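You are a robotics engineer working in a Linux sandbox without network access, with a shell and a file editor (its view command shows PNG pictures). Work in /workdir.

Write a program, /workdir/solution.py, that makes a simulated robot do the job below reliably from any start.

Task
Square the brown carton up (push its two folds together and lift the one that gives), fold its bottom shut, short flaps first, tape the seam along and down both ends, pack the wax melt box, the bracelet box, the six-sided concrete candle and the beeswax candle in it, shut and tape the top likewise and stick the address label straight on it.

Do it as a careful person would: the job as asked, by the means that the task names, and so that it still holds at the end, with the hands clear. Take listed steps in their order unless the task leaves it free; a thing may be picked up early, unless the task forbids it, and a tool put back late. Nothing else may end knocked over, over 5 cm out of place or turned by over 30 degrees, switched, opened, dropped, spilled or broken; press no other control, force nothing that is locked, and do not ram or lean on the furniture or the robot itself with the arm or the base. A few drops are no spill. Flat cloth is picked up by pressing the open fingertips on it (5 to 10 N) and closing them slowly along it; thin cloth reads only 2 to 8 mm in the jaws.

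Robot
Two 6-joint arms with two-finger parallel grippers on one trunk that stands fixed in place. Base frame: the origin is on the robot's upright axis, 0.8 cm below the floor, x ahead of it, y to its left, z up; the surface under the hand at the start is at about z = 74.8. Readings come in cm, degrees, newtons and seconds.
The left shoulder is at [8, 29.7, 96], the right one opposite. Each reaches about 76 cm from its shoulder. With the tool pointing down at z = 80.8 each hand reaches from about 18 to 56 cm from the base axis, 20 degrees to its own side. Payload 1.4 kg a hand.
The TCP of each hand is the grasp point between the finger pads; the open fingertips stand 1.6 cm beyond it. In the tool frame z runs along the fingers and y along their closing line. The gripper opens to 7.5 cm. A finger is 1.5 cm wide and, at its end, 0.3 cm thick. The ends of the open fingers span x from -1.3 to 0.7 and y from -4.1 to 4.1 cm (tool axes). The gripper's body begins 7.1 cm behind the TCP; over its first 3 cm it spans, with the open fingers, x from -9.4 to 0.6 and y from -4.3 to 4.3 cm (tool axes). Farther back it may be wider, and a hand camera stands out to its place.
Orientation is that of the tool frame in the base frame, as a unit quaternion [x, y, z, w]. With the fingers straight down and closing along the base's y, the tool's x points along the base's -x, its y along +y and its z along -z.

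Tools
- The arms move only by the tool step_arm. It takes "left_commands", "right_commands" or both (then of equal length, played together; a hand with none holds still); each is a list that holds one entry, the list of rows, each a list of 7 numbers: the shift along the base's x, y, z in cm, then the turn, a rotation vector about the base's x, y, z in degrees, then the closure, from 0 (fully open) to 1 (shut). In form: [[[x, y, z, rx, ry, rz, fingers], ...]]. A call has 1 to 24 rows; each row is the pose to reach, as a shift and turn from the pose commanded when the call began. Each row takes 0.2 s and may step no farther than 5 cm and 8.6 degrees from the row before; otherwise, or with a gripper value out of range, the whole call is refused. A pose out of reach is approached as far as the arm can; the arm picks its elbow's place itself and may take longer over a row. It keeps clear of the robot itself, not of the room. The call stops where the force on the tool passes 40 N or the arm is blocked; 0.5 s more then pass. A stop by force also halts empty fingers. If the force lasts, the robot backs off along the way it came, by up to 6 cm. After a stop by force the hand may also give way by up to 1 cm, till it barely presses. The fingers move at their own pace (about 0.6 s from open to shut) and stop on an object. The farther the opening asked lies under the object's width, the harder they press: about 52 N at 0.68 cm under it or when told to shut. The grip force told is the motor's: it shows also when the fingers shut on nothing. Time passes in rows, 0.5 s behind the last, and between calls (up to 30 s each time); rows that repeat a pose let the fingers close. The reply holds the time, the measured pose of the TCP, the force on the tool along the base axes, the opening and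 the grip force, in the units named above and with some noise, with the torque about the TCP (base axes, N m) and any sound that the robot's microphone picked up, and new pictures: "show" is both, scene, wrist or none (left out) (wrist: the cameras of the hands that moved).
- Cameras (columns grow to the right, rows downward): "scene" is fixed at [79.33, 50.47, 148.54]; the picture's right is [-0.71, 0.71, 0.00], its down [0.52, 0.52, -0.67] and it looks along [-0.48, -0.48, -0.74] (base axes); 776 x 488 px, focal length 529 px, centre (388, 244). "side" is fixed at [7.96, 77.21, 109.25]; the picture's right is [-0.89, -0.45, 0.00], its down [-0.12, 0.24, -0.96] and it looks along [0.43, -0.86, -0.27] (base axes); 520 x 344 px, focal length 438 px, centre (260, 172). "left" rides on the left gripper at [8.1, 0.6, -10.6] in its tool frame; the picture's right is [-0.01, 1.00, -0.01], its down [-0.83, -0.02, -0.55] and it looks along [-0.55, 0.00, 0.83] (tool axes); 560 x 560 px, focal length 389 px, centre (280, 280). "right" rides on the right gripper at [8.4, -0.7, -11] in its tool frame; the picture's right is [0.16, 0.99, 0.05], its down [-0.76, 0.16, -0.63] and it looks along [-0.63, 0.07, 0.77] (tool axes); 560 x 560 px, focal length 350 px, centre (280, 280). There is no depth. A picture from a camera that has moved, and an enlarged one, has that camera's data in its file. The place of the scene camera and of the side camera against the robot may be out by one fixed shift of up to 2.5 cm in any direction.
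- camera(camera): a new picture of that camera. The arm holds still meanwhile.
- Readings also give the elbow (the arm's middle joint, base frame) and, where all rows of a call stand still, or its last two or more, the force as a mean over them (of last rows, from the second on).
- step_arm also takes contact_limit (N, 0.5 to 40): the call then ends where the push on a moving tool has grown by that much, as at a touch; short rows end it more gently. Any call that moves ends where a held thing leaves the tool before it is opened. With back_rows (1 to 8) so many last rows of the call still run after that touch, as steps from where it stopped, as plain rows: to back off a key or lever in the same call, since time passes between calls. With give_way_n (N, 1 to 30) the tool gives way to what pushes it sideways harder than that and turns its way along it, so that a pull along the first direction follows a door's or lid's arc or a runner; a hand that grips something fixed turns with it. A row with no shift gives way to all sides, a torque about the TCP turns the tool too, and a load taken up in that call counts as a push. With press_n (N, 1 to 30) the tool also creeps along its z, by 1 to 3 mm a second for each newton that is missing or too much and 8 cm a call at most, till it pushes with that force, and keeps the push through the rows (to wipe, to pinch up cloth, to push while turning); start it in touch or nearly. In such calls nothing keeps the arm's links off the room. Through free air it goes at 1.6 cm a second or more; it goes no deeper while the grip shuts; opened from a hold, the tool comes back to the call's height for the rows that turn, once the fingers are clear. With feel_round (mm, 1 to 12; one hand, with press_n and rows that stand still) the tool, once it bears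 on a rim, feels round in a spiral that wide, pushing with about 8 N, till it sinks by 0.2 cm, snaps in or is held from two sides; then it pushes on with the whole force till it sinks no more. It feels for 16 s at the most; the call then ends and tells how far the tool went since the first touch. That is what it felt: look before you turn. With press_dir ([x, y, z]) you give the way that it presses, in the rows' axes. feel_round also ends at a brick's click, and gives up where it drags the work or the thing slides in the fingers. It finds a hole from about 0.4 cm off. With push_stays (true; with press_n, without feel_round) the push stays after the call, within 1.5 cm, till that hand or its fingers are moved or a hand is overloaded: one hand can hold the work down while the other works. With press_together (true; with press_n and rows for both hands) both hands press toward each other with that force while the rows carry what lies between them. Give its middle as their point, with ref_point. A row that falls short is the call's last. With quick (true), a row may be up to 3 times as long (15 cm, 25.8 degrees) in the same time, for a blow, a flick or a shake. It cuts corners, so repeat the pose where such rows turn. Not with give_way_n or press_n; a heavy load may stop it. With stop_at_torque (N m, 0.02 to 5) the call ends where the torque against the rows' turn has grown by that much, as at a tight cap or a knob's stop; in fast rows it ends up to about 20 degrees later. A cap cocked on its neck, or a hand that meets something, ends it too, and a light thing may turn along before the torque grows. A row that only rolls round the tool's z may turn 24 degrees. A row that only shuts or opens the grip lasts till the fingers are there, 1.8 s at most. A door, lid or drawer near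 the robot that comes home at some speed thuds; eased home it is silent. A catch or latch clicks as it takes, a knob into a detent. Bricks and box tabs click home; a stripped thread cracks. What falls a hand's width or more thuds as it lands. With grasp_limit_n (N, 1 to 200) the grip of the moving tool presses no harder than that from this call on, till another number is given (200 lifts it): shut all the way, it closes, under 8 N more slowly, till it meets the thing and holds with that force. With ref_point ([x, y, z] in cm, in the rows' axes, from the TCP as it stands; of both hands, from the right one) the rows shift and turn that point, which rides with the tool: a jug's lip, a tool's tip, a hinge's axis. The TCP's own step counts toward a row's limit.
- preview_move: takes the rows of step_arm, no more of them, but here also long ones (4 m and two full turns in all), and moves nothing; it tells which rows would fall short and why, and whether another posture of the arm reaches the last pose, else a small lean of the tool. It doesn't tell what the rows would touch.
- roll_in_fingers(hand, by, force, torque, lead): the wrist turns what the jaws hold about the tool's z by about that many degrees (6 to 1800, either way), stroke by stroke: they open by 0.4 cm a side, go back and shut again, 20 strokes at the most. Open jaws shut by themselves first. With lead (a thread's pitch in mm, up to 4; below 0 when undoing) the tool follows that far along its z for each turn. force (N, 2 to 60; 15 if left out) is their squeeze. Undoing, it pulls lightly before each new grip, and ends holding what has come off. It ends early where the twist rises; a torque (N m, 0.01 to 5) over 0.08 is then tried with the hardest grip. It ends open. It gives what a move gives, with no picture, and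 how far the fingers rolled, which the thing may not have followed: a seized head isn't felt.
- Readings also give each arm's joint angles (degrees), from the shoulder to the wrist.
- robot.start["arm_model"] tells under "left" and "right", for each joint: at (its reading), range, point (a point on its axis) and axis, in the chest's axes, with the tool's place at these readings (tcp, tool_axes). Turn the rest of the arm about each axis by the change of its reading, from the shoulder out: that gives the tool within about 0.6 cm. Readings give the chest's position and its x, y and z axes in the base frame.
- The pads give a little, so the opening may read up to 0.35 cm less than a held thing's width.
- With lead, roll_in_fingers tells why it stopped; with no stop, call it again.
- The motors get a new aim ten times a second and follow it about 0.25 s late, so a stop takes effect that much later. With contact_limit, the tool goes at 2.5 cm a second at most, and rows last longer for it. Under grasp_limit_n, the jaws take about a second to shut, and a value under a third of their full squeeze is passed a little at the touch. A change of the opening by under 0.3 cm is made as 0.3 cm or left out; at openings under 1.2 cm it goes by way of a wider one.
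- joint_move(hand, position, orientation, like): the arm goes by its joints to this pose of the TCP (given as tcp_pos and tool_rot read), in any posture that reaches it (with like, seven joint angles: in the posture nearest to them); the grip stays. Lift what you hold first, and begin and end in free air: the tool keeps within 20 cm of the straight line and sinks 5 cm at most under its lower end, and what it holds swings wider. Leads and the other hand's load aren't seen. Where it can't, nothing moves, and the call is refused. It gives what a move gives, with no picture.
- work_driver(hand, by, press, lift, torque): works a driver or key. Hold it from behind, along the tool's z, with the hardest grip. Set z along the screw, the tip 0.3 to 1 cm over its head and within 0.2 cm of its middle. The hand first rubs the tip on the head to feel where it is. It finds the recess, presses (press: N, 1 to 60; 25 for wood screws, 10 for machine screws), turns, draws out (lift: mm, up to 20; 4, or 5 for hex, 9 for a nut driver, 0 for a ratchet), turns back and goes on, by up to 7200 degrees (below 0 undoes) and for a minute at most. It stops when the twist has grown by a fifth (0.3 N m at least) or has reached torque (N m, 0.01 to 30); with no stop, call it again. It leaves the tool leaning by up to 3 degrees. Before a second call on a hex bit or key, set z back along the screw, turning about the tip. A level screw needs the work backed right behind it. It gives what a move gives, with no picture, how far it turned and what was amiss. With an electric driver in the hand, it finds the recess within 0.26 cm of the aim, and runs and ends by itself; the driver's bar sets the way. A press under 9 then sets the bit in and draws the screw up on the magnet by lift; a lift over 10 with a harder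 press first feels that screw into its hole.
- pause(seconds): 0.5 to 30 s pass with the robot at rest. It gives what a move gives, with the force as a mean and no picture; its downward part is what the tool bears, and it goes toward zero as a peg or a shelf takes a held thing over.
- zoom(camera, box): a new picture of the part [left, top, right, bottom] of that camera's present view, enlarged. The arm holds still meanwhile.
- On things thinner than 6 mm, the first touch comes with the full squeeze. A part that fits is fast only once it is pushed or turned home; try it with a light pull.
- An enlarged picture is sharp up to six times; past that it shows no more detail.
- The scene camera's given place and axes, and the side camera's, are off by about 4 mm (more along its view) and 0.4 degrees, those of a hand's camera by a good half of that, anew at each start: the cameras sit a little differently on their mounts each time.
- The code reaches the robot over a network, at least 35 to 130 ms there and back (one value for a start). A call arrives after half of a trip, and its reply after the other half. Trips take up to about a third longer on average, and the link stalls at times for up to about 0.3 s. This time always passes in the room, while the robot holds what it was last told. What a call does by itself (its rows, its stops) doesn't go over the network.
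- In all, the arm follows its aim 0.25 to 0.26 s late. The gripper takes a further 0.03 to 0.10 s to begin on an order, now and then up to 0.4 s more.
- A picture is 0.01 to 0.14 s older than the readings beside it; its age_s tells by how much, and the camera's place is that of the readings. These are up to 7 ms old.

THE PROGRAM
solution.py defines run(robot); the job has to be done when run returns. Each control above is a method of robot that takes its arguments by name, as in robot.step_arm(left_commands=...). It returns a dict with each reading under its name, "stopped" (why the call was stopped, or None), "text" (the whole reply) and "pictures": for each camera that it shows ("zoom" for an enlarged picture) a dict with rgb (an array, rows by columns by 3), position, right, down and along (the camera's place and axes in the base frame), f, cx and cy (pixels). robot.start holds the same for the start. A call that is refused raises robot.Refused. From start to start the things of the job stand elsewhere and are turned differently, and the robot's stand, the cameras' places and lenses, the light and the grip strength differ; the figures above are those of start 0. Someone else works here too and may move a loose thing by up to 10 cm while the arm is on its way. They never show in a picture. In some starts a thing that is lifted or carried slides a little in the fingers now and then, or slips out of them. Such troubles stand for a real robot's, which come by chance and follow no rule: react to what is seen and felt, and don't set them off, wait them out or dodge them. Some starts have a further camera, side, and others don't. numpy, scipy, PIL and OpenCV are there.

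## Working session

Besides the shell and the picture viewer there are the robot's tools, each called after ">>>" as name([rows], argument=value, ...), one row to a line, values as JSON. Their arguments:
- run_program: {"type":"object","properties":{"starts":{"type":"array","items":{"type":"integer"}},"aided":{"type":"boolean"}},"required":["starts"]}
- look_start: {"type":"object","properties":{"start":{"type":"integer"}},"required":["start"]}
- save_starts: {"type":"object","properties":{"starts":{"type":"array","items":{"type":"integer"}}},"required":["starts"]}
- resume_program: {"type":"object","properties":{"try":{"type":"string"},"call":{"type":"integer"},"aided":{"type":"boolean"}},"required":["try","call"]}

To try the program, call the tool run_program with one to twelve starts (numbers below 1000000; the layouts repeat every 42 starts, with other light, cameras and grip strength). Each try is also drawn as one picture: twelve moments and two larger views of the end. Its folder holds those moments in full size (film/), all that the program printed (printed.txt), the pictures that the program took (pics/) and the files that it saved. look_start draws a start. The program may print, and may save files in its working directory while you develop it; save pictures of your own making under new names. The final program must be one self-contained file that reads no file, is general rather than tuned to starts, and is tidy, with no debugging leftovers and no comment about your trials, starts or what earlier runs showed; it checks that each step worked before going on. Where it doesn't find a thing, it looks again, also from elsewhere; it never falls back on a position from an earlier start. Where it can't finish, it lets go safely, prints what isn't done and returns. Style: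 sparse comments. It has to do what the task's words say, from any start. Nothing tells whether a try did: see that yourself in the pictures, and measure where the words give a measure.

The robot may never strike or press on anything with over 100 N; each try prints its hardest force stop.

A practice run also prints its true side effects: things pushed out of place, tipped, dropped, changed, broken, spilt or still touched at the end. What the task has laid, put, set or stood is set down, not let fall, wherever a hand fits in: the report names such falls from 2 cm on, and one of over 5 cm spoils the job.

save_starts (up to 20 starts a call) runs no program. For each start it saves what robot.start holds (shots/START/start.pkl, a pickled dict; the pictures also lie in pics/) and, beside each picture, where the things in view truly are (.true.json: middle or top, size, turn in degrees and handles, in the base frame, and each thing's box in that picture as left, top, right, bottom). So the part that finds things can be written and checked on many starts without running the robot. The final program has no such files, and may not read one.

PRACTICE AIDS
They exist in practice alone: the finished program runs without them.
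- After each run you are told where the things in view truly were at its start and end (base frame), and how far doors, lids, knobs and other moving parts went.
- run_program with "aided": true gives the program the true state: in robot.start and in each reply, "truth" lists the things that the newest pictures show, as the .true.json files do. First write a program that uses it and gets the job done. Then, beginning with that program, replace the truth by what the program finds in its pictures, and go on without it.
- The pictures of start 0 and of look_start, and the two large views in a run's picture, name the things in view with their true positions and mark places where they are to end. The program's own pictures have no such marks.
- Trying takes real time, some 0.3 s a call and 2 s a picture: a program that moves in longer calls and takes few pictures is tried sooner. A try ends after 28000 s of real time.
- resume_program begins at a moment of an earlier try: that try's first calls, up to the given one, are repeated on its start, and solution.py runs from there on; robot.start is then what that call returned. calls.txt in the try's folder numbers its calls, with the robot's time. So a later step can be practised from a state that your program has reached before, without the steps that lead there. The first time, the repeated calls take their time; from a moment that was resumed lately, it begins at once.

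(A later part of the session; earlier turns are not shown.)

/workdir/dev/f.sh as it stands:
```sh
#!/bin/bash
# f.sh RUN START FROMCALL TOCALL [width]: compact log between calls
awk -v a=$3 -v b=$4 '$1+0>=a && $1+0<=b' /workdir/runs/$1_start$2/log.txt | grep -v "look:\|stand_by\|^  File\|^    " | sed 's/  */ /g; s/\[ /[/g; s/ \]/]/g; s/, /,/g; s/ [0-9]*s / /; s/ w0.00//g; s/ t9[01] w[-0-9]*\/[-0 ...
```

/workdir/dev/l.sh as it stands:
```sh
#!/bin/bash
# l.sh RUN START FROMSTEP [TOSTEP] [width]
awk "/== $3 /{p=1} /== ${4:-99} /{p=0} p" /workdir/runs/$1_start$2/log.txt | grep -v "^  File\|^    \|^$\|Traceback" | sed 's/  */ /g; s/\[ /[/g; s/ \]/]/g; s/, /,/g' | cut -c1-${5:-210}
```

```bash
cd /workdir; for f in runs/0[67]*_start*/log.txt; do grep -n "left the tool" $f | grep STOP | while IFS=: read n rest; do echo "$f: $(head -n $n $f | grep -o 'see [a-z]* [a-z]*' | tail -1) | $(head -n $n $f | grep 'take:' | tail -1 | cut -c1-60) | $(echo $rest | sed 's/the held thing.*measured one//' | cut -c1-110)"; done; done; ls runs | grep -c "^0\(6[89]\|7\)"; grep -h "inhand" runs/07[345]*/log.txt | awk '{print}' | cut -c1-120 | awk '{s=$0; gsub(/.*0\.[0-9]+ \[/,"",s); split(s,a," "); if (a[1]^2+a[3]^2>.5 || a[5]^2>36) print}' | head -30
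```

```text
runs/060_start16/log.txt: see carton  | 84 149s   take:1041 R[ 38.4 -28.3  75.6] F[-5 -1  3] w2.18 m | 143 266s bend_over:1371 !!STOP stopped in row 24 (right hand):  L[45.7 20.5 74.9] F[0 1 0] w0.00 m18 R[43.3 -4
runs/060_start2/log.txt: see carton  | 74 133s   take:1041 R[ 53.3 -30.5  75. ] F[-2  1  4] w2.19 m | 104 198s bend_over:1371 !!STOP stopped in row 24 (right hand):  L[47.6 17.4 74.1] F[0 2 0] w0.00 m27 R[46.6 -6
runs/060_start4/log.txt: see carton  | 73 130s   take:1041 R[ 34.8 -25.8  74.6] F[-3 -1  5] w2.18 m | 135 249s bend_over:1371 !!STOP stopped in row 24 (right hand):  L[41.7 20.7 73.7] F[0 0 0] w0.00 m34 R[41.8 -3
runs/060_start6/log.txt: see carton  | 60 112s   take:1041 R[ 53.3 -22.3  75.4] F[-1  0  3] w2.18 m | 102 198s bend_over:1371 !!STOP stopped in row 14 (right hand):  L[44.7 17.3 74.7] F[-1 2 0] w0.00 m33 R[ 46.4 
runs/060_start9/log.txt: see carton  | 72 137s   take:1041 R[ 47.1 -30.7  75.8] F[-7  1  4] w2.18 m | 130 245s bend_over:1371 !!STOP stopped in row 4 (right hand):  L[44.4 20.4 74.7] F[-2 0 1] w0.00 m19 R[42.3 -5
runs/062_start6/log.txt: see tape gun | 175 377s   take:1044 R[ 40.7 -31.4  75.4] F[-5 -2  2] w2.18  | 177 383s tape:1732 !!STOP stopped in row 9 (right hand):  R[ 44.5 -29.1 95.3] F[0 0 0] w0.00 m10 C[44.5, 2.9, 
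runs/074_start21/log.txt: see wax melt | 86 147s   take:1081 L[35.5 31.5 74.9] F[ 3 -1  3] w5.33 m40  | 87 149s pick:1115 !!STOP stopped in row 5 (left hand):  L[35.6 31.4 80.6] F[-3 0 -1] w3.02 m35 C[32.7, 16.4, 7
runs/074_start8/log.txt: see tape gun | 79 139s   take:1081 R[ 45.  -25.   75.8] F[2 0 3] w2.18 m22  | 80 141s pick:1115 !!STOP stopped in row 6 (right hand):  R[ 46.6 -24.9 82.5] F[ 0 0 -1] w0.00 m26 C[48.3, 11.8
runs/075_start45/log.txt: see concrete candle | 50 91s   take:1099 L[44.4 20.4 77.5] F[ 0 -1  2] w5.15 m37   | 52 95s put:1162 !!STOP stopped in row 7 (left hand):  L[49.8 36.2 82.7] F[-1 0 0] w3.30 m21 C[47.7, -0.6, 75.1
runs/075_start45/log.txt: see bracelet box | 97 141s   take:1099 L[56.7 24.5 76.1] F[7 1 0] w5.10 m9  w2/ | 98 143s pick:1133 !!STOP stopped in row 5 (left hand):  L[56.6 24.5 81.1] F[7 0 0] w3.36 m9 w2/178 B0,-,0,- T0
runs/075_start48/log.txt: see wax melt | 327 742s   take:1099 L[59.2 49.3 75.7] F[2 0 1] w5.46 m34  C | 328 744s pick:1133 !!STOP stopped in row 5 (left hand):  L[59.4 49.3 81.2] F[1 0 0] w3.33 m29 C[37.7, 13.8, 80
37
66 122s inhand tape gun 0.66 [ 0.5  0.1 -0.8 -0.3  0.8 -0.5] ERR[-0.  -0.6 -0.4] 16
247 487s inhand tape gun 0.43 [-0.5 -0.1  1.   0.1  6.7 -1. ] ERR[-0.1  0.3  0.1] -30
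65 124s inhand tape gun 0.45 [ 0.4  0.  -0.7 -0.1  4.2  0.8] ERR[-0.1 -0.6 -1.1] -16
312 658s inhand wax melt box 0.69 [-0.2 -0.  -0.3 -0.  -7.8 -0.7] ERR[-0.2 -0.4 -0.1] 21 k1.00
398 768s inhand beeswax candle 0.53 [-0.6 -0.   0.3 -0.2 -8.1 -0. ] ERR[-0.9 -0.2 -0. ] -13 k0.97
318 655s inhand tape gun 0.62 [-0.1 -0.   0.5 -0.1  7.8 -0.5] ERR[-0.3 -0.   0.6] -1
57 101s inhand bracelet box 0.78 [ 0.1 -0.1 -0.8 -0.  -4.5  0.1] ERR[-0.2  0.2 -0.3] 44 k1.00
78 135s inhand tape gun 0.5 [-0.2 -0.2  0.8 -0.1  7.7 -1.2] ERR[-0.   0.3 -0.1] -31
315 603s inhand tape gun 0.55 [-0.4  0.   0.6 -0.1  9.  -0.3] ERR[-0.3  0.1  0.6] -15
427 812s inhand bracelet box 0.77 [-0.4 -0.1 -0.  -0.  -8.4  0.5] ERR[-0.5 -0.3 -0.1] 25 k1.00
254 514s inhand tape gun 0.39 [ 0.6 -0.1 -0.4  0.   0.1 -0.6] ERR[0.1 0.5 0.1] -31
261 604s inhand tape gun 0.48 [ 0.1  0.1  0.8  0.1  8.2 -0.1] ERR[-0.3 -0.  -0.1] -17
362 694s inhand bracelet box 0.84 [ 0.1  0.  -1.  -0.  -3.1  0.1] ERR[-0.5  0.1 -0.2] 27 k0.98
```

```bash
cd /workdir; cat dev/ed.py; cat dev/lab.py; python3 dev/lab.py 075 | cut -c1-200 | head -120
```

```text
import glob
def _f(k): return glob.glob(f'/workdir/src/{k}_*.py')[0] if len(k)==1 else k
def sub(k,a,b,n=1):
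    f=_f(k); s=open(f).read(); assert a in s,(f,a); open(f,'w').write(s.replace(a,b,n))
def cut(k,a,b,new):
    """replace from a up to (not including) b; b=None: to the end"""
    f=_f(k); s=open(f).read(); i=s.index(a); j=s.index(b,i+1) if b else len(s); open(f,'w').write(s[:i]+new+s[j:])
exec(open('/workdir/dev/vlib.py').read())
for d in sorted(glob.glob(f'/workdir/runs/{sys.argv[1]}*')):
    c=glob.glob(d+'/ck_13_*')
    if not c: continue
    j=job_at(d,13); n0=int(c[0].split('/')[-1].split('_')[2]); print(d); last=None
    for n,tool,k,x in records(d):
        T={t['name']:t for t in x.get('truth',[])}
        if 'brown carton' in T: C=T['brown carton']
        if n<=n0 or 'address label' not in T or tool!='step_arm': continue
        L=T['address label']; j.right.read(x); p,R=j.right.pose()
        s=(L['centre'],L['yaw'],L['tilt'])
        if s!=last: print(n,*s,'carton',C['yaw'],'off %.1f'%wrap(L['yaw']-C['yaw'],90),'tool %.1f'%heading(R[:,2]),'rel %.1f'%wrap(heading(R[:,2])-L['yaw']-90),((L['centre']-p)@R).round(1),L['size'])
        last=s
/workdir/runs/075_start2
551 [51.1, -45.8, 81.6] -73.0 0 carton 39.0 off -22.0 tool 29.6 rel 12.6 [-6.6 -0.5 10.4] [7.6, 11.4, 0.0]
557 [51.1, -45.7, 82.1] -72.0 1 carton 39.0 off -21.0 tool 42.6 rel 24.6 [-0.7  0.8  5.7] [7.6, 11.4, 0.0]
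558 [50.5, -46.2, 82.8] -72.0 13 carton 39.0 off -21.0 tool 42.3 rel 24.3 [-0.6  0.   6. ] [7.6, 11.4, 0.0]
559 [48.7, -47.9, 87.8] -72.0 26 carton 39.0 off -21.0 tool 42.0 rel 24.0 [-0.5 -1.3  5.7] [7.6, 11.4, 0.0]
560 [48.7, -47.9, 87.9] -72.0 26 carton 39.0 off -21.0 tool 42.0 rel 24.0 [-0.5 -1.2  5.7] [7.6, 11.4, 0.0]
564 [47.3, -4.1, 90.8] -50.0 33 carton 39.0 off 1.0 tool 65.6 rel 25.6 [-0.8 -1.   5.7] [7.6, 11.4, 0.0]
565 [47.7, -4.1, 91.3] -50.0 33 carton 39.0 off 1.0 tool 65.2 rel 25.2 [-0.8 -1.1  5.7] [7.6, 11.4, 0.0]
566 [48.3, -3.7, 86.8] -50.0 19 carton 39.0 off 1.0 tool 65.4 rel 25.4 [-1.   0.3  5.9] [7.6, 11.4, 0.0]
568 [48.2, -3.9, 86.8] -51.0 36 carton 39.0 off 0.0 tool 65.2 rel 26.2 [-0.9  0.2  5.7] [7.6, 11.4, 0.0]
570 [48.3, -3.6, 86.8] -48.0 4 carton 39.0 off 3.0 tool 65.2 rel 23.2 [-1.   0.7  6. ] [7.6, 11.4, 0.0]
571 [47.9, -4.1, 85.7] -48.0 4 carton 39.0 off 3.0 tool 63.9 rel 21.9 [-0.5 -0.5 12.5] [7.6, 11.4, 0.0]
572 [47.9, -4.2, 85.1] -48.0 0 carton 39.0 off 3.0 tool 63.9 rel 21.9 [-0.6 -1.1 12.7] [7.6, 11.4, 0.0]
573 [47.9, -4.1, 85.1] -48.0 0 carton 39.0 off 3.0 tool 63.9 rel 21.9 [-0.6 -1.1 12.7] [7.6, 11.4, 0.0]
/workdir/runs/075_start46
564 [58.9, -39.5, 80.9] -96.0 0 carton 37.0 off -43.0 tool -13.0 rel -7.0 [-1.9  3.4 10.1] [7.6, 11.4, 0.0]
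570 [58.9, -39.5, 81.3] -96.0 0 carton 37.0 off -43.0 tool 29.5 rel 35.5 [-1.2  0.7  6.4] [7.6, 11.4, 0.0]
571 [58.2, -39.9, 81.8] -96.0 9 carton 37.0 off -43.0 tool 28.6 rel 34.6 [-1.   0.3  6.7] [7.6, 11.4, 0.0]
572 [55.9, -41.3, 86.5] -96.0 27 carton 37.0 off -43.0 tool 28.4 rel 34.4 [-1.  -1.5  6.5] [7.6, 11.4, 0.0]
576 [55.9, -41.2, 86.5] -97.0 27 carton 37.0 off -44.0 tool 28.4 rel 35.4 [-0.9 -1.5  6.6] [7.6, 11.4, 0.0]
577 [49.7, -4.7, 90.4] -54.0 33 carton 37.0 off -1.0 tool 73.6 rel 37.6 [-1.4 -1.3  6.2] [7.6, 11.4, 0.0]
578 [50.0, -4.4, 85.9] -54.0 17 carton 37.0 off -1.0 tool 73.6 rel 37.6 [-1.4  0.3  6.3] [7.6, 11.4, 0.0]
580 [50.1, -4.4, 85.9] -54.0 17 carton 37.0 off -1.0 tool 73.4 rel 37.4 [-1.4  0.3  6.3] [7.6, 11.4, 0.0]
582 [49.9, -4.4, 86.2] -47.0 29 carton 37.0 off 6.0 tool 73.3 rel 30.3 [-1.1  0.6  6.2] [7.6, 11.4, 0.0]
583 [50.0, -4.8, 84.9] -47.0 5 carton 37.0 off 6.0 tool 73.7 rel 30.7 [-1.5 -0.5 12.9] [7.6, 11.4, 0.0]
584 [50.0, -4.9, 84.3] -47.0 0 carton 37.0 off 6.0 tool 73.7 rel 30.7 [-1.7 -1.1 13. ] [7.6, 11.4, 0.0]
/workdir/runs/075_start48
570 [63.5, -34.0, 82.2] -105.0 0 carton 36.0 off 39.0 tool 1.4 rel 16.4 [-3.1  4.4 11.8] [7.6, 11.4, 0.0]
576 [63.7, -33.9, 83.1] -104.0 4 carton 36.0 off 40.0 tool 10.5 rel 24.5 [-0.8  1.8  6.1] [7.6, 11.4, 0.0]
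577 [62.7, -33.7, 83.7] -103.0 13 carton 36.0 off 41.0 tool 10.0 rel 23.0 [-0.5  1.3  6.4] [7.6, 11.4, 0.0]
578 [60.1, -34.4, 88.5] -104.0 36 carton 36.0 off 40.0 tool 9.2 rel 23.2 [-0.4 -0.9  6.3] [7.6, 11.4, 0.0]
582 [60.1, -34.4, 88.4] -104.0 36 carton 36.0 off 40.0 tool 9.4 rel 23.4 [-0.4 -0.9  6.3] [7.6, 11.4, 0.0]
583 [48.4, -3.0, 92.1] -54.0 33 carton 36.0 off 0.0 tool 61.7 rel 25.7 [-0.9 -0.9  6.1] [7.6, 11.4, 0.0]
584 [48.9, -2.6, 87.3] -54.0 18 carton 36.0 off 0.0 tool 62.1 rel 26.1 [-1.   0.5  6.3] [7.6, 11.4, 0.0]
586 [48.8, -2.7, 87.3] -54.0 32 carton 36.0 off 0.0 tool 62.1 rel 26.1 [-1.   0.5  6.2] [7.6, 11.4, 0.0]
587 [49.0, -2.4, 87.3] -54.0 0 carton 36.0 off 0.0 tool 62.1 rel 26.1 [-1.   0.5  6.6] [7.6, 11.4, 0.0]
588 [48.5, -2.9, 85.9] -54.0 0 carton 36.0 off 0.0 tool 61.7 rel 25.7 [-0.7 -1.1 13.2] [7.6, 11.4, 0.0]
589 [48.5, -2.9, 85.7] -54.0 0 carton 36.0 off 0.0 tool 61.7 rel 25.7 [-0.8 -1.3 13.3] [7.6, 11.4, 0.0]
/workdir/runs/075_start49
569 [30.6, -59.2, 81.0] -122.0 0 carton 34.0 off 24.0 tool -115.1 rel -83.1 [-2.8 -1.7  9.8] [7.6, 11.4, 0.0]
576 [30.6, -59.2, 81.4] -122.0 1 carton 34.0 off 24.0 tool -6.0 rel 26.0 [-1.3  1.4  5.1] [7.6, 11.4, 0.0]
577 [29.7, -59.3, 82.3] -121.0 14 carton 34.0 off 25.0 tool -6.7 rel 24.3 [-1.1  0.6  5.3] [7.6, 11.4, 0.0]
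578 [27.2, -59.0, 87.4] -122.0 27 carton 34.0 off 24.0 tool -7.0 rel 25.0 [-1.1 -0.7  5.2] [7.6, 11.4, 0.0]
579 [27.2, -58.9, 87.4] -122.0 27 carton 34.0 off 24.0 tool -6.8 rel 25.2 [-1.  -0.7  5.2] [7.6, 11.4, 0.0]
583 [51.4, -14.7, 90.6] -63.0 33 carton 34.0 off -7.0 tool 51.7 rel 24.7 [-0.5 -0.9  4.9] [7.6, 11.4, 0.0]
584 [47.4, -4.6, 91.0] -54.0 34 carton 34.0 off 2.0 tool 62.1 rel 26.1 [-0.4 -1.   4.9] [7.6, 11.4, 0.0]
585 [47.8, -4.5, 91.1] -54.0 34 carton 34.0 off 2.0 tool 62.0 rel 26.0 [-0.4 -1.   5. ] [7.6, 11.4, 0.0]
586 [48.3, -4.2, 86.2] -54.0 19 carton 34.0 off 2.0 tool 62.1 rel 26.1 [-0.6  0.3  5. ] [7.6, 11.4, 0.0]
588 [48.2, -4.3, 86.2] -54.0 35 carton 34.0 off 2.0 tool 62.0 rel 26.0 [-0.5  0.2  4.9] [7.6, 11.4, 0.0]
590 [48.3, -4.2, 86.4] -47.0 19 carton 35.0 off 8.0 tool 61.6 rel 18.6 [-0.5  0.5  5. ] [7.6, 11.4, 0.0]
591 [48.1, -4.8, 85.0] -47.0 5 carton 35.0 off 8.0 tool 60.8 rel 17.8 [-0.4 -1.  11.7] [7.6, 11.4, 0.0]
592 [48.1, -4.8, 84.5] -47.0 0 carton 35.0 off 8.0 tool 60.9 rel 17.9 [-0.5 -1.4 11.8] [7.6, 11.4, 0.0]
593 [48.0, -4.8, 84.5] -47.0 0 carton 34.0 off 9.0 tool 60.9 rel 17.9 [-0.4 -1.5 11.8] [7.6, 11.4, 0.0]
/workdir/runs/075_start5
573 [57.2, -42.5, 82.1] -85.0 0 carton 37.0 off -32.0 tool -18.6 rel -23.6 [-5.5  1.  11. ] [7.6, 11.4, 0.0]
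579 [57.2, -42.5, 82.5] -85.0 0 carton 37.0 off -32.0 tool 31.7 rel 26.7 [-0.8  0.9  6.2] [7.6, 11.4, 0.0]
580 [56.4, -43.0, 82.9] -85.0 8 carton 37.0 off -32.0 tool 30.3 rel 25.3 [-0.7  0.5  6.4] [7.6, 11.4, 0.0]
581 [54.1, -44.3, 87.7] -85.0 27 carton 37.0 off -32.0 tool 30.2 rel 25.2 [-0.5 -1.3  6.3] [7.6, 11.4, 0.0]
582 [54.0, -44.3, 87.6] -85.0 28 carton 37.0 off -32.0 tool 30.3 rel 25.3 [-0.5 -1.3  6.3] [7.6, 11.4, 0.0]
585 [54.0, -44.3, 87.7] -85.0 27 carton 37.0 off -32.0 tool 30.3 rel 25.3 [-0.5 -1.2  6.3] [7.6, 11.4, 0.0]
586 [49.4, -3.8, 91.5] -53.0 33 carton 37.0 off 0.0 tool 63.9 rel 26.9 [-0.8 -1.2  5.7] [7.6, 11.4, 0.0]
587 [49.5, -3.8, 91.9] -53.0 33 carton 37.0 off 0.0 tool 63.6 rel 26.6 [-0.7 -1.2  5.7] [7.6, 11.4, 0.0]
588 [50.0, -3.5, 87.4] -53.0 20 carton 37.0 off 0.0 tool 63.7 rel 26.7 [-0.9  0.1  5.9] [7.6, 11.4, 0.0]
591 [49.9, -3.6, 87.3] -53.0 37 carton 37.0 off 0.0 tool 63.4 rel 26.4 [-0.8  0.   5.7] [7.6, 11.4, 0.0]
593 [50.2, -3.4, 87.3] -53.0 5 carton 37.0 off 0.0 tool 63.1 rel 26.1 [-0.9  0.6  6. ] [7.6, 11.4, 0.0]
594 [49.6, -3.9, 85.9] -53.0 5 carton 37.0 off 0.0 tool 62.5 rel 25.5 [-0.5 -1.1 12.5] [7.6, 11.4, 0.0]
595 [49.6, -3.9, 85.6] -53.0 0 carton 37.0 off 0.0 tool 62.6 rel 25.6 [-0.6 -1.4 12.6] [7.6, 11.4, 0.0]
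/workdir/runs/075_start55
531 [49.2, -47.0, 81.6] -89.0 0 carton 35.0 off -34.0 tool -8.0 rel -9.0 [-2.7 -1.4 12.3] [7.6, 11.4, 0.0]
537 [49.2, -47.0, 82.1] -89.0 1 carton 35.0 off -34.0 tool 27.4 rel 26.4 [-0.9  1.2  6.4] [7.6, 11.4, 0.0]
538 [48.5, -47.5, 82.8] -88.0 12 carton 35.0 off -33.0 tool 26.6 rel 24.6 [-0.8  0.4  6.6] [7.6, 11.4, 0.0]
539 [46.3, -48.6, 87.7] -88.0 28 carton 35.0 off -33.0 tool 26.3 rel 24.3 [-0.7 -0.9  6.4] [7.6, 11.4, 0.0]
540 [46.2, -48.6, 87.6] -88.0 28 carton 35.0 off -33.0 tool 26.4 rel 24.4 [-0.7 -1.   6.4] [7.6, 11.4, 0.0]
543 [46.3, -48.6, 87.6] -88.0 28 carton 35.0 off -33.0 tool 26.4 rel 24.4 [-0.7 -1.   6.5] [7.6, 11.4, 0.0]
544 [48.1, -3.7, 91.0] -55.0 34 carton 35.0 off 0.0 tool 61.7 rel 26.7 [-0.9 -0.9  6.2] [7.6, 11.4, 0.0]
545 [48.4, -3.7, 91.5] -55.0 33 carton 35.0 off 0.0 tool 61.6 rel 26.6 [-0.9 -1.   6.1] [7.6, 11.4, 0.0]
546 [48.8, -3.3, 86.9] -55.0 20 carton 35.0 off 0.0 tool 61.7 rel 26.7 [-1.   0.4  6.4] [7.6, 11.4, 0.0]
547 [48.8, -3.3, 86.8] -55.0 19 carton 35.0 off 0.0 tool 61.7 rel 26.7 [-1.   0.4  6.4] [7.6, 11.4, 0.0]
548 [48.7, -3.4, 86.8] -55.0 35 carton 35.0 off 0.0 tool 61.6 rel 26.6 [-0.8  0.4  6.2] [7.6, 11.4, 0.0]
550 [48.9, -3.2, 86.7] -56.0 0 carton 35.0 off -1.0 tool 61.5 rel 27.5 [-0.9  0.7  6.6] [7.6, 11.4, 0.0]
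551 [48.4, -3.7, 85.3] -56.0 0 carton 35.0 off -1.0 tool 60.5 rel 26.5 [-0.6 -1.  13.1] [7.6, 11.4, 0.0]
552 [48.4, -3.7, 85.1] -56.0 0 carton 35.0 off -1.0 tool 60.5 rel 26.5 [-0.6 -1.2 13.2] [7.6, 11.4, 0.0]
/workdir/runs/075_start56
510 [41.3, -48.3, 82.1] -92.0 0 carton 35.0 off -37.0 tool -5.9 rel -3.9 [-6.2  0.9  9.6] [7.6, 11.4, 0.0]
515 [41.3, -48.3, 82.5] -92.0 0 carton 35.0 off -37.0 tool 24.4 rel 26.4 [-0.2  0.8  4.8] [7.6, 11.4, 0.0]
516 [40.5, -48.7, 83.3] -91.0 12 carton 35.0 off -36.0 tool 23.5 rel 24.5 [-0.   0.2  5. ] [7.6, 11.4, 0.0]
517 [38.3, -49.8, 88.4] -91.0 27 carton 35.0 off -36.0 tool 23.3 rel 24.3 [ 0.  -1.2  4.7] [7.6, 11.4, 0.0]
518 [38.2, -49.6, 88.5] -91.0 27 carton 35.0 off -36.0 tool 23.5 rel 24.5 [ 0.1 -1.1  4.7] [7.6, 11.4, 0.0]
522 [52.8, -16.0, 93.5] -61.0 29 carton 35.0 off -6.0 tool 51.8 rel 22.8 [ 0.5 -0.8  5. ] [7.6, 11.4, 0.0]
523 [47.8, -4.6, 92.2] -55.0 33 carton 35.0 off 0.0 tool 61.7 rel 26.7 [ 0.5 -1.2  5.1] [7.6, 11.4, 0.0]
524 [48.2, -4.2, 87.2] -55.0 19 carton 35.0 off 0.0 tool 61.6 rel 26.6 [0.5 0.1 5.3] [7.6, 11.4, 0.0]
525 [48.3, -4.2, 87.3] -55.0 18 carton 35.0 off 0.0 tool 61.6 rel 26.6 [0.4 0.2 5.4] [7.6, 11.4, 0.0]
527 [48.2, -4.3, 87.2] -55.0 33 carton 35.0 off 0.0 tool 61.4 rel 26.4 [0.5 0.1 5.2] [7.6, 11.4, 0.0]
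529 [48.5, -4.0, 87.2] -53.0 0 carton 35.0 off 2.0 tool 61.3 rel 24.3 [0.6 0.3 5.6] [7.6, 11.4, 0.0]
530 [48.0, -4.5, 85.8] -53.0 0 carton 35.0 off 2.0 tool 60.8 rel 23.8 [ 0.8 -1.5 12.2] [7.6, 11.4, 0.0]
531 [48.0, -4.5, 85.6] -53.0 0 carton 35.0 off 2.0 tool 60.8 rel 23.8 [ 0.7 -1.6 12.2] [7.6, 11.4, 0.0]
532 [48.0, -4.5, 85.6] -54.0 0 carton 35.0 off 1.0 tool 60.8 rel 24.8 [ 0.7 -1.6 12.3] [7.6, 11.4, 0.0]
```

```bash
cd /workdir; for a in "46 576 586" "49 584 594" "55 545 552"; do set -- $a; dev/f.sh 075 $1 $2 $3 150; echo; done; ls runs/075_start46/film | head -20
```

```text
577 label:2057 R[47.5 -8.3 93.] F[2 1 -4] w0.04 m21 C[44.2,5.0,78.8] y37 B90,-,90,90 T90,90,90,90 
578 label:2059 R[47.4 -8.4 87.1] F[-5 0 4] w0.04 m21 C[44.2,5.0,78.8] y37 B90,-,90,90 T90,90,90,90 
578 press 0.0 35.0 -70.0 0.0 [36. 45. 47.]
579 label:2062 L[51.8 -2.4 89.6] F[-8 6 -2] m24 C[44.2,5.0,78.8] y37 B90,-,-,90 T90,90,90,90 
581 label:2063 L[49.7 -4. 86.4] F[9 -6 -1] m41 C[44.2,5.0,78.8] y37 B90,-,-,90 T90,90,90,90 
582 label:2064 L[49.6 -4. 84.3] F[-3 3 23] m47 R[47.5 -8.4 87.] F[1 1 0] w1.11 m21 C[44.2,5.0,78.8] y37 B90,-,90,90 T90,90,90,90 
583 label:2065 R[45.6 -14.7 88.6] F[1 1 -5] w1.11 m14 C[44.2,5.0,78.8] y37 B90,-,90,90 T90,90,90,90 
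585 label:2066 L[46.7 -6.7 89.5] F[5 -5 -2] m43 C[44.2,5.0,78.8] y37 B90,-,90,90 T90,90,90,90 

584 label:2057 R[45.9 -7. 93.] F[-1 0 2] w0.05 m13 C[42.9,5.1,79.0] y34 B90,-,90,90 T90,90,90,90 
585 settle:1094 R[46.2 -7. 93.1] F[-5 -1 3] w0.05 m27 C[42.9,5.1,79.0] y34 B90,-,90,90 T90,90,90,90 
586 label:2059 R[46.2 -6.9 87.] F[0 -1 4] w0.05 m25 C[42.9,5.1,79.0] y34 B90,-,90,90 T90,90,90,90 
586 press 0.0 35.0 -90.0 20.0 [41. 50. 53.]
587 label:2062 L[51.3 -1.4 89.5] F[-9 4 -1] m25 C[42.9,5.1,79.0] y34 B90,-,-,90 T90,90,90,90 
589 label:2063 L[48.7 -3.3 86.3] F[9 -5 0] m45 C[42.9,5.1,79.0] y34 B90,-,-,90 T90,90,90,90 
590 label:2064 L[48.4 -3.3 84.1] F[0 2 22] m53 R[46.2 -6.9 87.] F[2 0 3] w1.14 m25 C[43.0,5.1,79.0] y35 B90,-,90,90 T90,90,90,90 
591 label:2065 R[43.3 -12.9 88.8] F[4 1 -5] w1.14 m17 C[43.0,5.1,79.0] y35 B90,-,90,90 T90,90,90,90 
593 label:2066 L[45.8 -5.8 89.3] F[0 0 -4] m50 C[43.0,5.2,79.0] y34 B90,-,90,90 T90,90,90,90 

545 settle:1094 R[45.8 -6.9 93.8] F[0 2 -4] w0.03 m24 C[43.4,5.9,79.6] y35 B90,-,90,90 T90,90,90,90 
546 label:2059 R[45.7 -6.9 88.1] F[0 -1 4] w0.03 m22 C[43.4,5.9,79.6] y35 B90,-,90,90 T90,90,90,90 
546 press 0.02396199332427364 45.0 -130.0 0.0 [21. 37. 40.]
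547 label:2062 L[51.2 -1.8 90.4] F[-12 4 -2] m21 C[43.4,5.9,79.6] y35 B90,-,-,90 T90,90,90,90 
549 label:2063 L[48.3 -3.5 87.1] F[11 -4 -1] m28 C[43.4,5.9,79.6] y35 B90,-,-,90 T90,90,90,90 
550 label:2064 L[48.1 -3.3 85.] F[-5 4 19] m40 R[45.7 -7. 87.6] F[0 0 3] w1.15 m22 C[43.5,5.9,79.6] y35 B-,-,90,90 T90,90,90,90 
551 label:2065 R[42.7 -12.8 89.6] F[5 1 -5] w1.15 m13 C[43.5,5.9,79.6] y35 B-,-,90,90 T90,90,90,90 

00_0s.png
01_33s.png
02_93s.png
03_135s.png
04_191s.png
05_297s.png
06_423s.png
07_657s.png
08_772s.png
09_903s.png
10_1114s.png
11_1262s.png
```

```bash
cd /workdir; sed -n '/^def evidence/,$p' src/b_vis.py; cat dev/vlib.py | cut -c1-220 | head -70; grep -n "def make_room" -A22 src/g_carton.py
```

```text
def evidence(shape, views, screens=()):
    """Mean edge strength on the outline, drawn toward nothing where little of it is in view."""
    support = np.concatenate([view.support(shape, screens) for view in views])
    return support.sum() / (len(support) + 10)


def search(model, guess, reach, yaws, views, step=1., count=4):
    """The best few placements (x, y and yaw) of a model within reach of the guess."""
    tiles = np.ceil(np.broadcast_to(reach, 2) / 7).astype(int)
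    half = reach / tiles
    shifts = vec([(x, y, 0) for x in np.arange(-half[0], half[0], step) for y in np.arange(-half[1], half[1], step)])
    found = []
    for tile in np.ndindex(*tiles):
        for yaw in yaws:
            x = vec(guess)
            x[:2] += (2 * vec(tile) + 1 - tiles) * half + step / 2
            x[3] += yaw
            shape = model(x)
            scores = sum(view.rough_support(shape, shifts, step) for view in views)
            x[:3] += shifts[scores.argmax()]
            found.append((scores.max(), x))
    for view in views:
        view.blurred.clear()
    best = []
    for _, x in sorted(found, key=lambda item: -item[0]):
        if len(best) < count and all(norm(x[:2] - other[:2]) > 2 * step or abs(x[3] - other[3]) > 25 for other in best):
            best.append(x)
    return best


def fit(model, guess, spread, views, window=1., screens=(), slack=1.):
    """Refines a model's parameters together with the places of the cameras."""
    free = np.diag(vec(spread))[np.flatnonzero(spread)]
    n = len(free)
    state = np.zeros(n + 6 * len(views))
    for width in np.geomspace(window, .1, 5):
        x = guess + state[:n] @ free
        shape = model(x)
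        V = corners(shape)
        dV = vec([100 * (corners(model(x + .01 * d)) - V) for d in free]).reshape(n, len(V), 3)
        samples = [view.samples(shape, screens) for view in views]
        for _ in range(3):
            H, g = np.eye(len(state)), -state
            for k, view in enumerate(views):
                by_shape, by_twist, offsets = view.pulls(V, dV, samples[k], width)
                J = np.zeros((len(offsets), len(state)))
                J[:, :n], J[:, n + 6 * k:n + 6 * k + 6] = by_shape, by_twist * view.spread * slack
                H, g = H + J.T @ J, g + J.T @ offsets
            change = np.linalg.solve(H, g)
            state += change
            V = V + np.tensordot(change[:n], dV, 1)
            for view, twist in zip(views, state[n:].reshape(-1, 6)):
                view.twist(view.spread * slack * twist)
    x = guess + state[:n] @ free
    result = Fit(evidence(model(x), views, screens), x, [(view.eye, view.R) for view in views])
    for view in views:
        view.put(view.place)
    return result


def best_fit(model, guesses, spread, views, **options):
    return max((fit(model, x, spread, views, **options) for x in guesses), key=lambda found: found.evidence)
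import pickle,sys,glob,time,os,json
sys.path.insert(0,'/workdir')
from tools_m import montage
for f in sorted(glob.glob('/workdir/src/[a-z]_*.py'))+['/workdir/dev/h.py']: exec(compile(open(f).read(),f,'exec'))
Rig.move=_move
def log(*a): print(DEV['n'],*a)
def bright(rgb):
    g=np.log(0.5)/np.log(np.clip(rgb.mean()/255,.1,.5)); return (255*(rgb[...,::-1]/255.)**g).astype(np.uint8)
def draw(v,shapes,tag='',screens=()):
    im=bright(v.rgb); im[~v.free]=im[~v.free]*[1,.6,.6]
    for shape in shapes:
        i,j,t=v.samples(shape,screens,5); V=corners(shape)
        for u in v.project(V[i]+t*(V[j]-V[i])): cv2.circle(im,tuple(int(a) for a in np.clip(u*8,-1e5,1e5)),7,(0,255,0),-1,cv2.LINE_AA,3)
    cv2.putText(im,tag,(5,25),0,.8,(0,255,255),2); return im
def crop(v,shape,size=380,pad=12,tag=''):
    u=v.project(corners(shape)); c=(u.min(0)+u.max(0))/2; r=(u.max(0)-u.min(0)).max()/2+pad; k=size/2/r
    im=cv2.warpAffine(bright(v.rgb),np.array([[k,0,size/2-k*c[0]],[0,k,size/2-k*c[1]]]),(size,size),flags=cv2.INTER_CUBIC)
    i,j,t=v.samples(shape,(),7/k); V=corners(shape)
    for u in (v.project(V[i]+t*(V[j]-V[i]))-c)*k+size/2: cv2.circle(im,tuple(int(a) for a in np.clip(u*8,-1e5,1e5)),8,(0,255,0),-1,cv2.LINE_AA,3)
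    cv2.putText(im,tag,(3,16),0,.5,(0,255,255),1); return im
def true_flat(T):
    C=T['brown carton']; c=vec(C['centre']); return vec(c[0],c[1],c[2]-.18,C['yaw'],2.1)
def records(d):
    L=[]
    with open(d+'/rec.pkl','rb') as g:
        while 1:
            try: L.append(pickle.load(g))
            except EOFError: return L
import functools
@functools.cache
def pic_files(d):
    F=sorted((f for f in glob.glob(d+'/pics/*.png') if '/000_' not in f),key=lambda f:int(os.path.basename(f).split('_')[0]))
    N=[x[0] for x in records(d) if x[1] in('camera','zoom')]; assert len(F)>=len(N),(len(F),len(N)); return dict(zip(N,F[len(F)-len(N):]))
class Fake:
    """Kinematic stand-in; with a run folder it replays that run's pictures and the readings before them."""
    Refused=KeyError
    def __init__(s,start=None,d=None,after=0):
        s.d=d; s.start=start or (pickle.load(open(d+'/start.pkl','rb')) if not after else None); s.L=[x for x in records(d) if x[0]>after] if d else None; s.rig=None; s.truth={}
    def state(s):
        r={'stopped':None,'heard':'rip'}
        if s.L is not None:
            for n,tool,k,x in s.L:
                if tool in('camera','zoom'): break
                r.update({a:b for a,b in x.items() if a.startswith(('left_','right_'))})
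        return r
    def step_arm(s,**k):
        r=s.state()
        for a in s.rig.arms:
            if a.hand+'_commands' in k:
                rows=vec(k[a.hand+'_commands'][0]); assert np.isfinite(rows).all() and len(rows)<=24
                if s.L is None:
                    r.update({a.hand+'_tcp_pos':a.order.p+rows[-1,:3],a.hand+'_tool_rot':Rotation.from_matrix(turn(rows[-1,3:6])@a.order.R).as_quat(),a.hand+'_grip_width':7.5*(1-rows[-1,6]),a.hand+'_contact_force':ZERO})
        DEV['t']+=.2*len(rows)+.6; return r
    def pause(s,**k): return s.state()
    joint_move=pause
    def picture(s,name):
        if s.L is None: return {'pictures':{name:s.start['pictures']['scene' if name=='zoom' else name]}}
        r=s.state()
        while s.L[0][1] not in('camera','zoom'): s.L.pop(0)
        n,tool,k,x=s.L.pop(0); DEV['n']=n
        for t in x.get('truth',[]): DEV['truth'][t['name']]=t; DEV['seen'][t['name']]=n
        return {**r,'pictures':{name:{**x['pictures'][name],'rgb':cv2.imread(pic_files(s.d)[n])[...,::-1].copy()}}}
    def camera(s,camera): return s.picture(camera)
    def zoom(s,**k): return s.picture('zoom')
def fake_job(**k):
    f=Fake(**k); j=Job(f); f.rig=j.rig; return j
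def job_at(d,step):
    file=glob.glob(f'{d}/ck_{step}_*')[0]; f=Fake(d=d,after=int(os.path.basename(file).split('_')[2])); j=load_job(file,f); f.rig=j.rig; return j
def views_at(d,step,calls):
    """The job as of a checkpoint, and the views of the given picture calls."""
131:    def make_room(self):
132-        """Chooses where to square the carton, and moves what lies where it or the hands will go."""
133-        now = self.carton.x[:4]
134-        sites = np.vstack([now, self.sites(range(36, 54, 2), range(-4, 21, 2), range(-110, -69, 10))])
135-        cost = norm(wrap(sites - vec(43, 8, self.level, -90)) / vec(8, 8, 1, 25), axis=1) / 2 + .6 * (sites != now).any(1)
136-        aims = {self.left: [poke_fold(1, 0, 1.5, 0), *map(stop_fold, (100, 118, 135))],
137-                self.right: [poke_fold(-1, 1, 1.5, 0), fork_fold(90), fork_fold(135)]}
138-        aims[self.right] += [seen_from_base(vec(0, 0, 0, 180), aim) for aim in self.tube_pinch(90)]
139-        self.goal = self.choose_site(sites, cost, dots([cuboid(-12, 27, -9, 13, 0, 0)]), aims, [*self.goods, self.gun])
140-        zone = [self.swept(self.goal, np.linspace(.4, 1, 4)), self.work_zone()]
141-        for arm, own in aims.items():
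142-            centres, radii = arm.balls(postures(arm, self.goal, own), 2)
143-            zone += [(centres + np.outer(radii, unit(out - Z))).reshape(-1, 3) for out in (X, Y, -X, -Y)]
144-        zone = np.vstack(zone)
145-        for item in [*sorted(self.goods, key=lambda good: norm(good.x[:3] - shoulder(1)) - 5 * good.height), self.gun]:
146-            if self.room_for(item, item.x, zone) < 1 or item is self.gun and self.awkward(item, item.x) > 1.5:
147-                self.rig.stand_by(self.rig.other(self.arm_for(item)))
148-                self.set_aside(item, np.vstack([zone, self.swept(self.goal, (0, .2))]))
149-
150-    def work_zone(self):
151-        points = np.stack(grid(range(28, 65), range(-20, 19), [self.level]), -1)
152-        return points[norm(points - self.on_table(46, -1), 3, axis=1) < 18]
153-
```

```bash
cd /workdir; dev/l.sh 075 2 9 11 200 | grep -v "look:\|pick:\|take:\|settle" | tail -42; python3 dev/tabs.py 075_start2 075_start5 075_start46 075_start55
```

```text
376 752s see concrete candle 0.74 [41.86 45.93 73.84 122.4 0. 0. 1.02] ERR[-0.4 0.3 -0.3] -1 k1.00
381 766s pack_one:1983 L[43.7 0.4 88.9] F[-10 4 -3] w5.13 m3 C[39.9,9.8,79.6] y63 t90 w87/93 B90,-,90,90 T-66,-,1,5 
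382 766s watch 0.64 [46.9 6.9 73.8 63. 92.4 0.7 66.6 6.6 -65.8 90.] ERR[0. 0.3 -0.1] -0 C[39.9,9.8,79.6] y63 t90 w87/93 B90,-,90,90 T-66,-,1,5
383 766s inhand concrete candle 0.62 [-0.1 0. -0. -0. -0.4 0.] ERR[-0. 0.2 -0.2] -4 k1.00
384 766s refine 0.41486586266305686 [0.02 0.03 0. -0.55 0.38 0.26 3.47 -0.95 0. 0.] ERR[0.1 0.3 -0.1] -1
385 768s pack_one:1994 L[43.1 1. 87.6] F[9 -4 -1] w5.13 m26 C[39.9,9.8,79.6] y63 t90 w87/93 B90,-,90,90 T-66,-,1,5 
388 774s pack_one:1996 L[44.8 -0.1 78.7] F[-3 1 7] w5.13 m30 C[40.1,9.7,80.2] y63 t92 w87/93 B90,90,90,90 T-66,-,1,4 
389 775s release:1110 L[44.8 -0.3 78.8] F[-7 2 6] w6.13 m30 C[40.0,9.8,79.9] y63 t91 w87/93 B90,90,90,90 T-66,-,1,-0 
390 778s pack_one:1999 L[43.3 0.3 88.1] F[2 0 -3] w6.13 m25 C[39.9,9.8,79.6] y63 t90 w87/93 B90,-,90,90 T-66,-,1,3 
393 779s see concrete candle 0.0 [43.74 0.8 74.54 62.45 0. 0. 1.02] ERR[-2.2 1. -0.4] 4 k1.00
393 779s !!TROUBLE the concrete candle is not where it was set down
398 785s watch 0.58 [46.8 6.8 73.8 63. 92.5 1.3 80.1 3.7 -64.3 90.] ERR[-0. 0.1 -0.1] -0 C[39.9,9.8,79.6] y63 t90 w87/93 B90,-,90,90 T-66,-64,1,3
399 790s stand_by:774 R[28.1 -42.3 101.] F[4 0 2] w0.00 m21 C[39.9,9.8,79.6] y63 t90 w87/93 B90,-,90,- T-66,-64,1,3 
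402 793s see beeswax candle 0.67 [39.95 35.91 73.84 30. 0. 0. 0.99] ERR[-0.3 0.1 -0.4] -14 k0.97
402 793s pack beeswax candle [-1.8 1.4 0.7 0.] flaw 1.0 pick 0.0 [30. 23. 15. 6.] [0.76 0.79 1.24 2.47] -10.0 0.0 0.0 0.0
404 796s see beeswax candle 0.59 [39.63 36.13 73.84 30. 0. 0. 0.99] ERR[-0.6 0.3 -0.4] -14 k0.97
404 796s see beeswax candle 0.62 [39.7 36.08 73.84 30. 0. 0. 0.99] ERR[-0.5 0.3 -0.4] -14 k0.97
409 810s pack_one:1983 L[44.5 5.7 91.1] F[-9 4 -4] w4.16 m7 C[39.9,9.8,79.6] y63 t90 w87/93 B90,-,90,- T-66,-64,1,3 
410 810s watch 0.64 [46.9 6.8 73.8 63. 92.4 0.7 83. 4.4 -65.9 90.] ERR[0. 0.2 -0.1] -0 C[39.9,9.8,79.6] y63 t90 w87/93 B90,-,90,- T-66,-64,1,3
411 810s inhand beeswax candle 0.41 [-0.1 -0. -0.1 0.1 1.1 -0.] ERR[-0.2 0.1 -0.3] 14 k0.97
412 810s refine 0.4377115229653505 [-0.23 -0.03 0. 0.07 -0.75 0.97 0.4 -0.54 0. 0.] ERR[-0.2 0.3 -0.1] 0
413 812s pack_one:1994 L[44.1 5.7 90.1] F[1 0 -2] w4.16 m9 C[39.9,9.8,79.6] y63 t90 w87/93 B90,-,90,- T-66,-64,1,3 
417 820s pack_one:1996 L[44.6 5.5 79.9] F[-1 0 3] w4.16 m29 C[39.9,9.8,79.6] y63 t90 w87/93 B90,90,90,90 T-,-,1,3 
418 820s release:1110 L[44.6 5.5 79.8] F[-8 3 2] w5.16 m29 C[39.9,9.8,79.6] y63 t90 w87/93 B90,90,90,90 T-,-,1,3 
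419 823s pack_one:1999 L[44.7 5.5 89.9] F[-1 0 -2] w5.16 m9 C[39.9,9.8,79.6] y63 t90 w87/93 B90,-,90,- T-66,-64,1,3 
422 824s see beeswax candle 0.67 [45.02 6.47 74.54 63.03 0. 0. 0.99] ERR[-0.1 0.4 -0.3] -15 k0.97
422 824s packed [-1.06 1.31 0.7 0.] [-1.8 1.4 0.7 0.]
423 825s == 10 fold_top_short_flaps
428 830s watch 0.57 [46.9 6.7 73.8 63. 92.3 1. 81.3 3.8 -64.6 90.] ERR[0.1 0.2 -0.1] 0 C[39.9,9.8,79.6] y63 t90 w87/93 B90,-,90,90 T-66,-64,1,3
429 835s stand_by:774 L[24.9 45.9 101.] F[2 2 3] w5.16 m16 C[39.9,9.8,79.6] y63 t90 w87/93 B90,-,90,90 T-66,-64,1,3 
430 839s crease_long_flap:1625 R[52.3 1.9 94.6] F[-4 -3 -1] w5.05 m32 C[39.9,9.8,79.6] y63 t90 w87/93 B90,-,-,90 T-66,-64,1,3 
431 841s crease_long_flap:1626 R[53.7 4.1 88.6] F[-6 -3 0] w5.05 m33 C[39.9,9.8,79.6] y63 t90 w87/93 B90,-,-,90 T-66,-64,1,3 
432 844s crease_long_flap:1627 R[53.7 4.2 88.4] F[-11 -8 1] w0.27 m33 C[39.9,9.8,79.6] y63 t90 w87/93 B90,-,-,90 T-66,-64,1,4 
433 848s crease_long_flap:1630 R[54.9 4.3 88.6] F[-4 -2 -1] w0.27 m-1 C[40.3,9.9,80.0] y63 t90 w87/93 B90,-,-,90 T-66,-64,1,-7 
434 849s crease_long_flap:1631 R[54.8 4. 88.5] F[6 2 1] w3.97 m16 C[40.4,9.7,79.6] y64 t90 w87/93 B90,-,-,90 T-66,-64,1,-2 
435 851s crease_long_flap:1632 R[54. 0.8 94.] F[3 2 -2] w3.97 m15 C[40.4,9.7,79.6] y64 t90 w87/93 B90,-,-,90 T-66,-64,1,-2 
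440 856s watch 0.57 [47.5 6.7 73.8 63.8 92.7 0.7 81.3 -0.7 -65.2 90.] ERR[0. 0.1 -0.1] -0 C[40.4,9.7,79.6] y64 t90 w87/93 B90,-,90,- T-66,-64,1,-2
441 861s bend_short_flaps:1581 L[54.8 25.9 83.9] F[-13 -3 0] w0.00 m5 C[40.4,9.7,79.6] y64 t90 w87/93 B90,90,-,- T-66,-64,1,-2 
442 863s bend_short_flaps:1581 R[44.2 4.9 90.2] F[0 -1 2] w0.00 m16 C[40.4,9.7,79.6] y64 t90 w87/93 B90,90,-,- T-66,-64,1,-2 
444 872s bend_short_flaps:1584 L[47.2 12.5 84.] F[-9 1 7] w0.00 m-2 R[42.8 1.8 83.9] F[0 0 3] w0.00 m46 C[38.6,6.6,79.6] y69 t90 w87/- B90,90,90,- T-66,97,1,-2 
446 883s bend_short_flaps:1587 L[49.2 14.2 91.6] F[-3 -1 -4] w0.00 m19 R[42.6 0.8 91.5] F[0 0 -4] w0.00 m40 C[38.6,6.6,79.6] y69 t90 w87/93 B90,90,-,- T-66,54,1,-2 
451 886s watch 0.52 [46.1 4.4 73.8 68.8 92. 0.8 72.8 -2.2 54.8 90.] ERR[0.2 0.3 -0.1] -0 C[38.6,6.6,79.6] y69 t90 w87/93 B90,-,90,- T-66,54,1,-2
```

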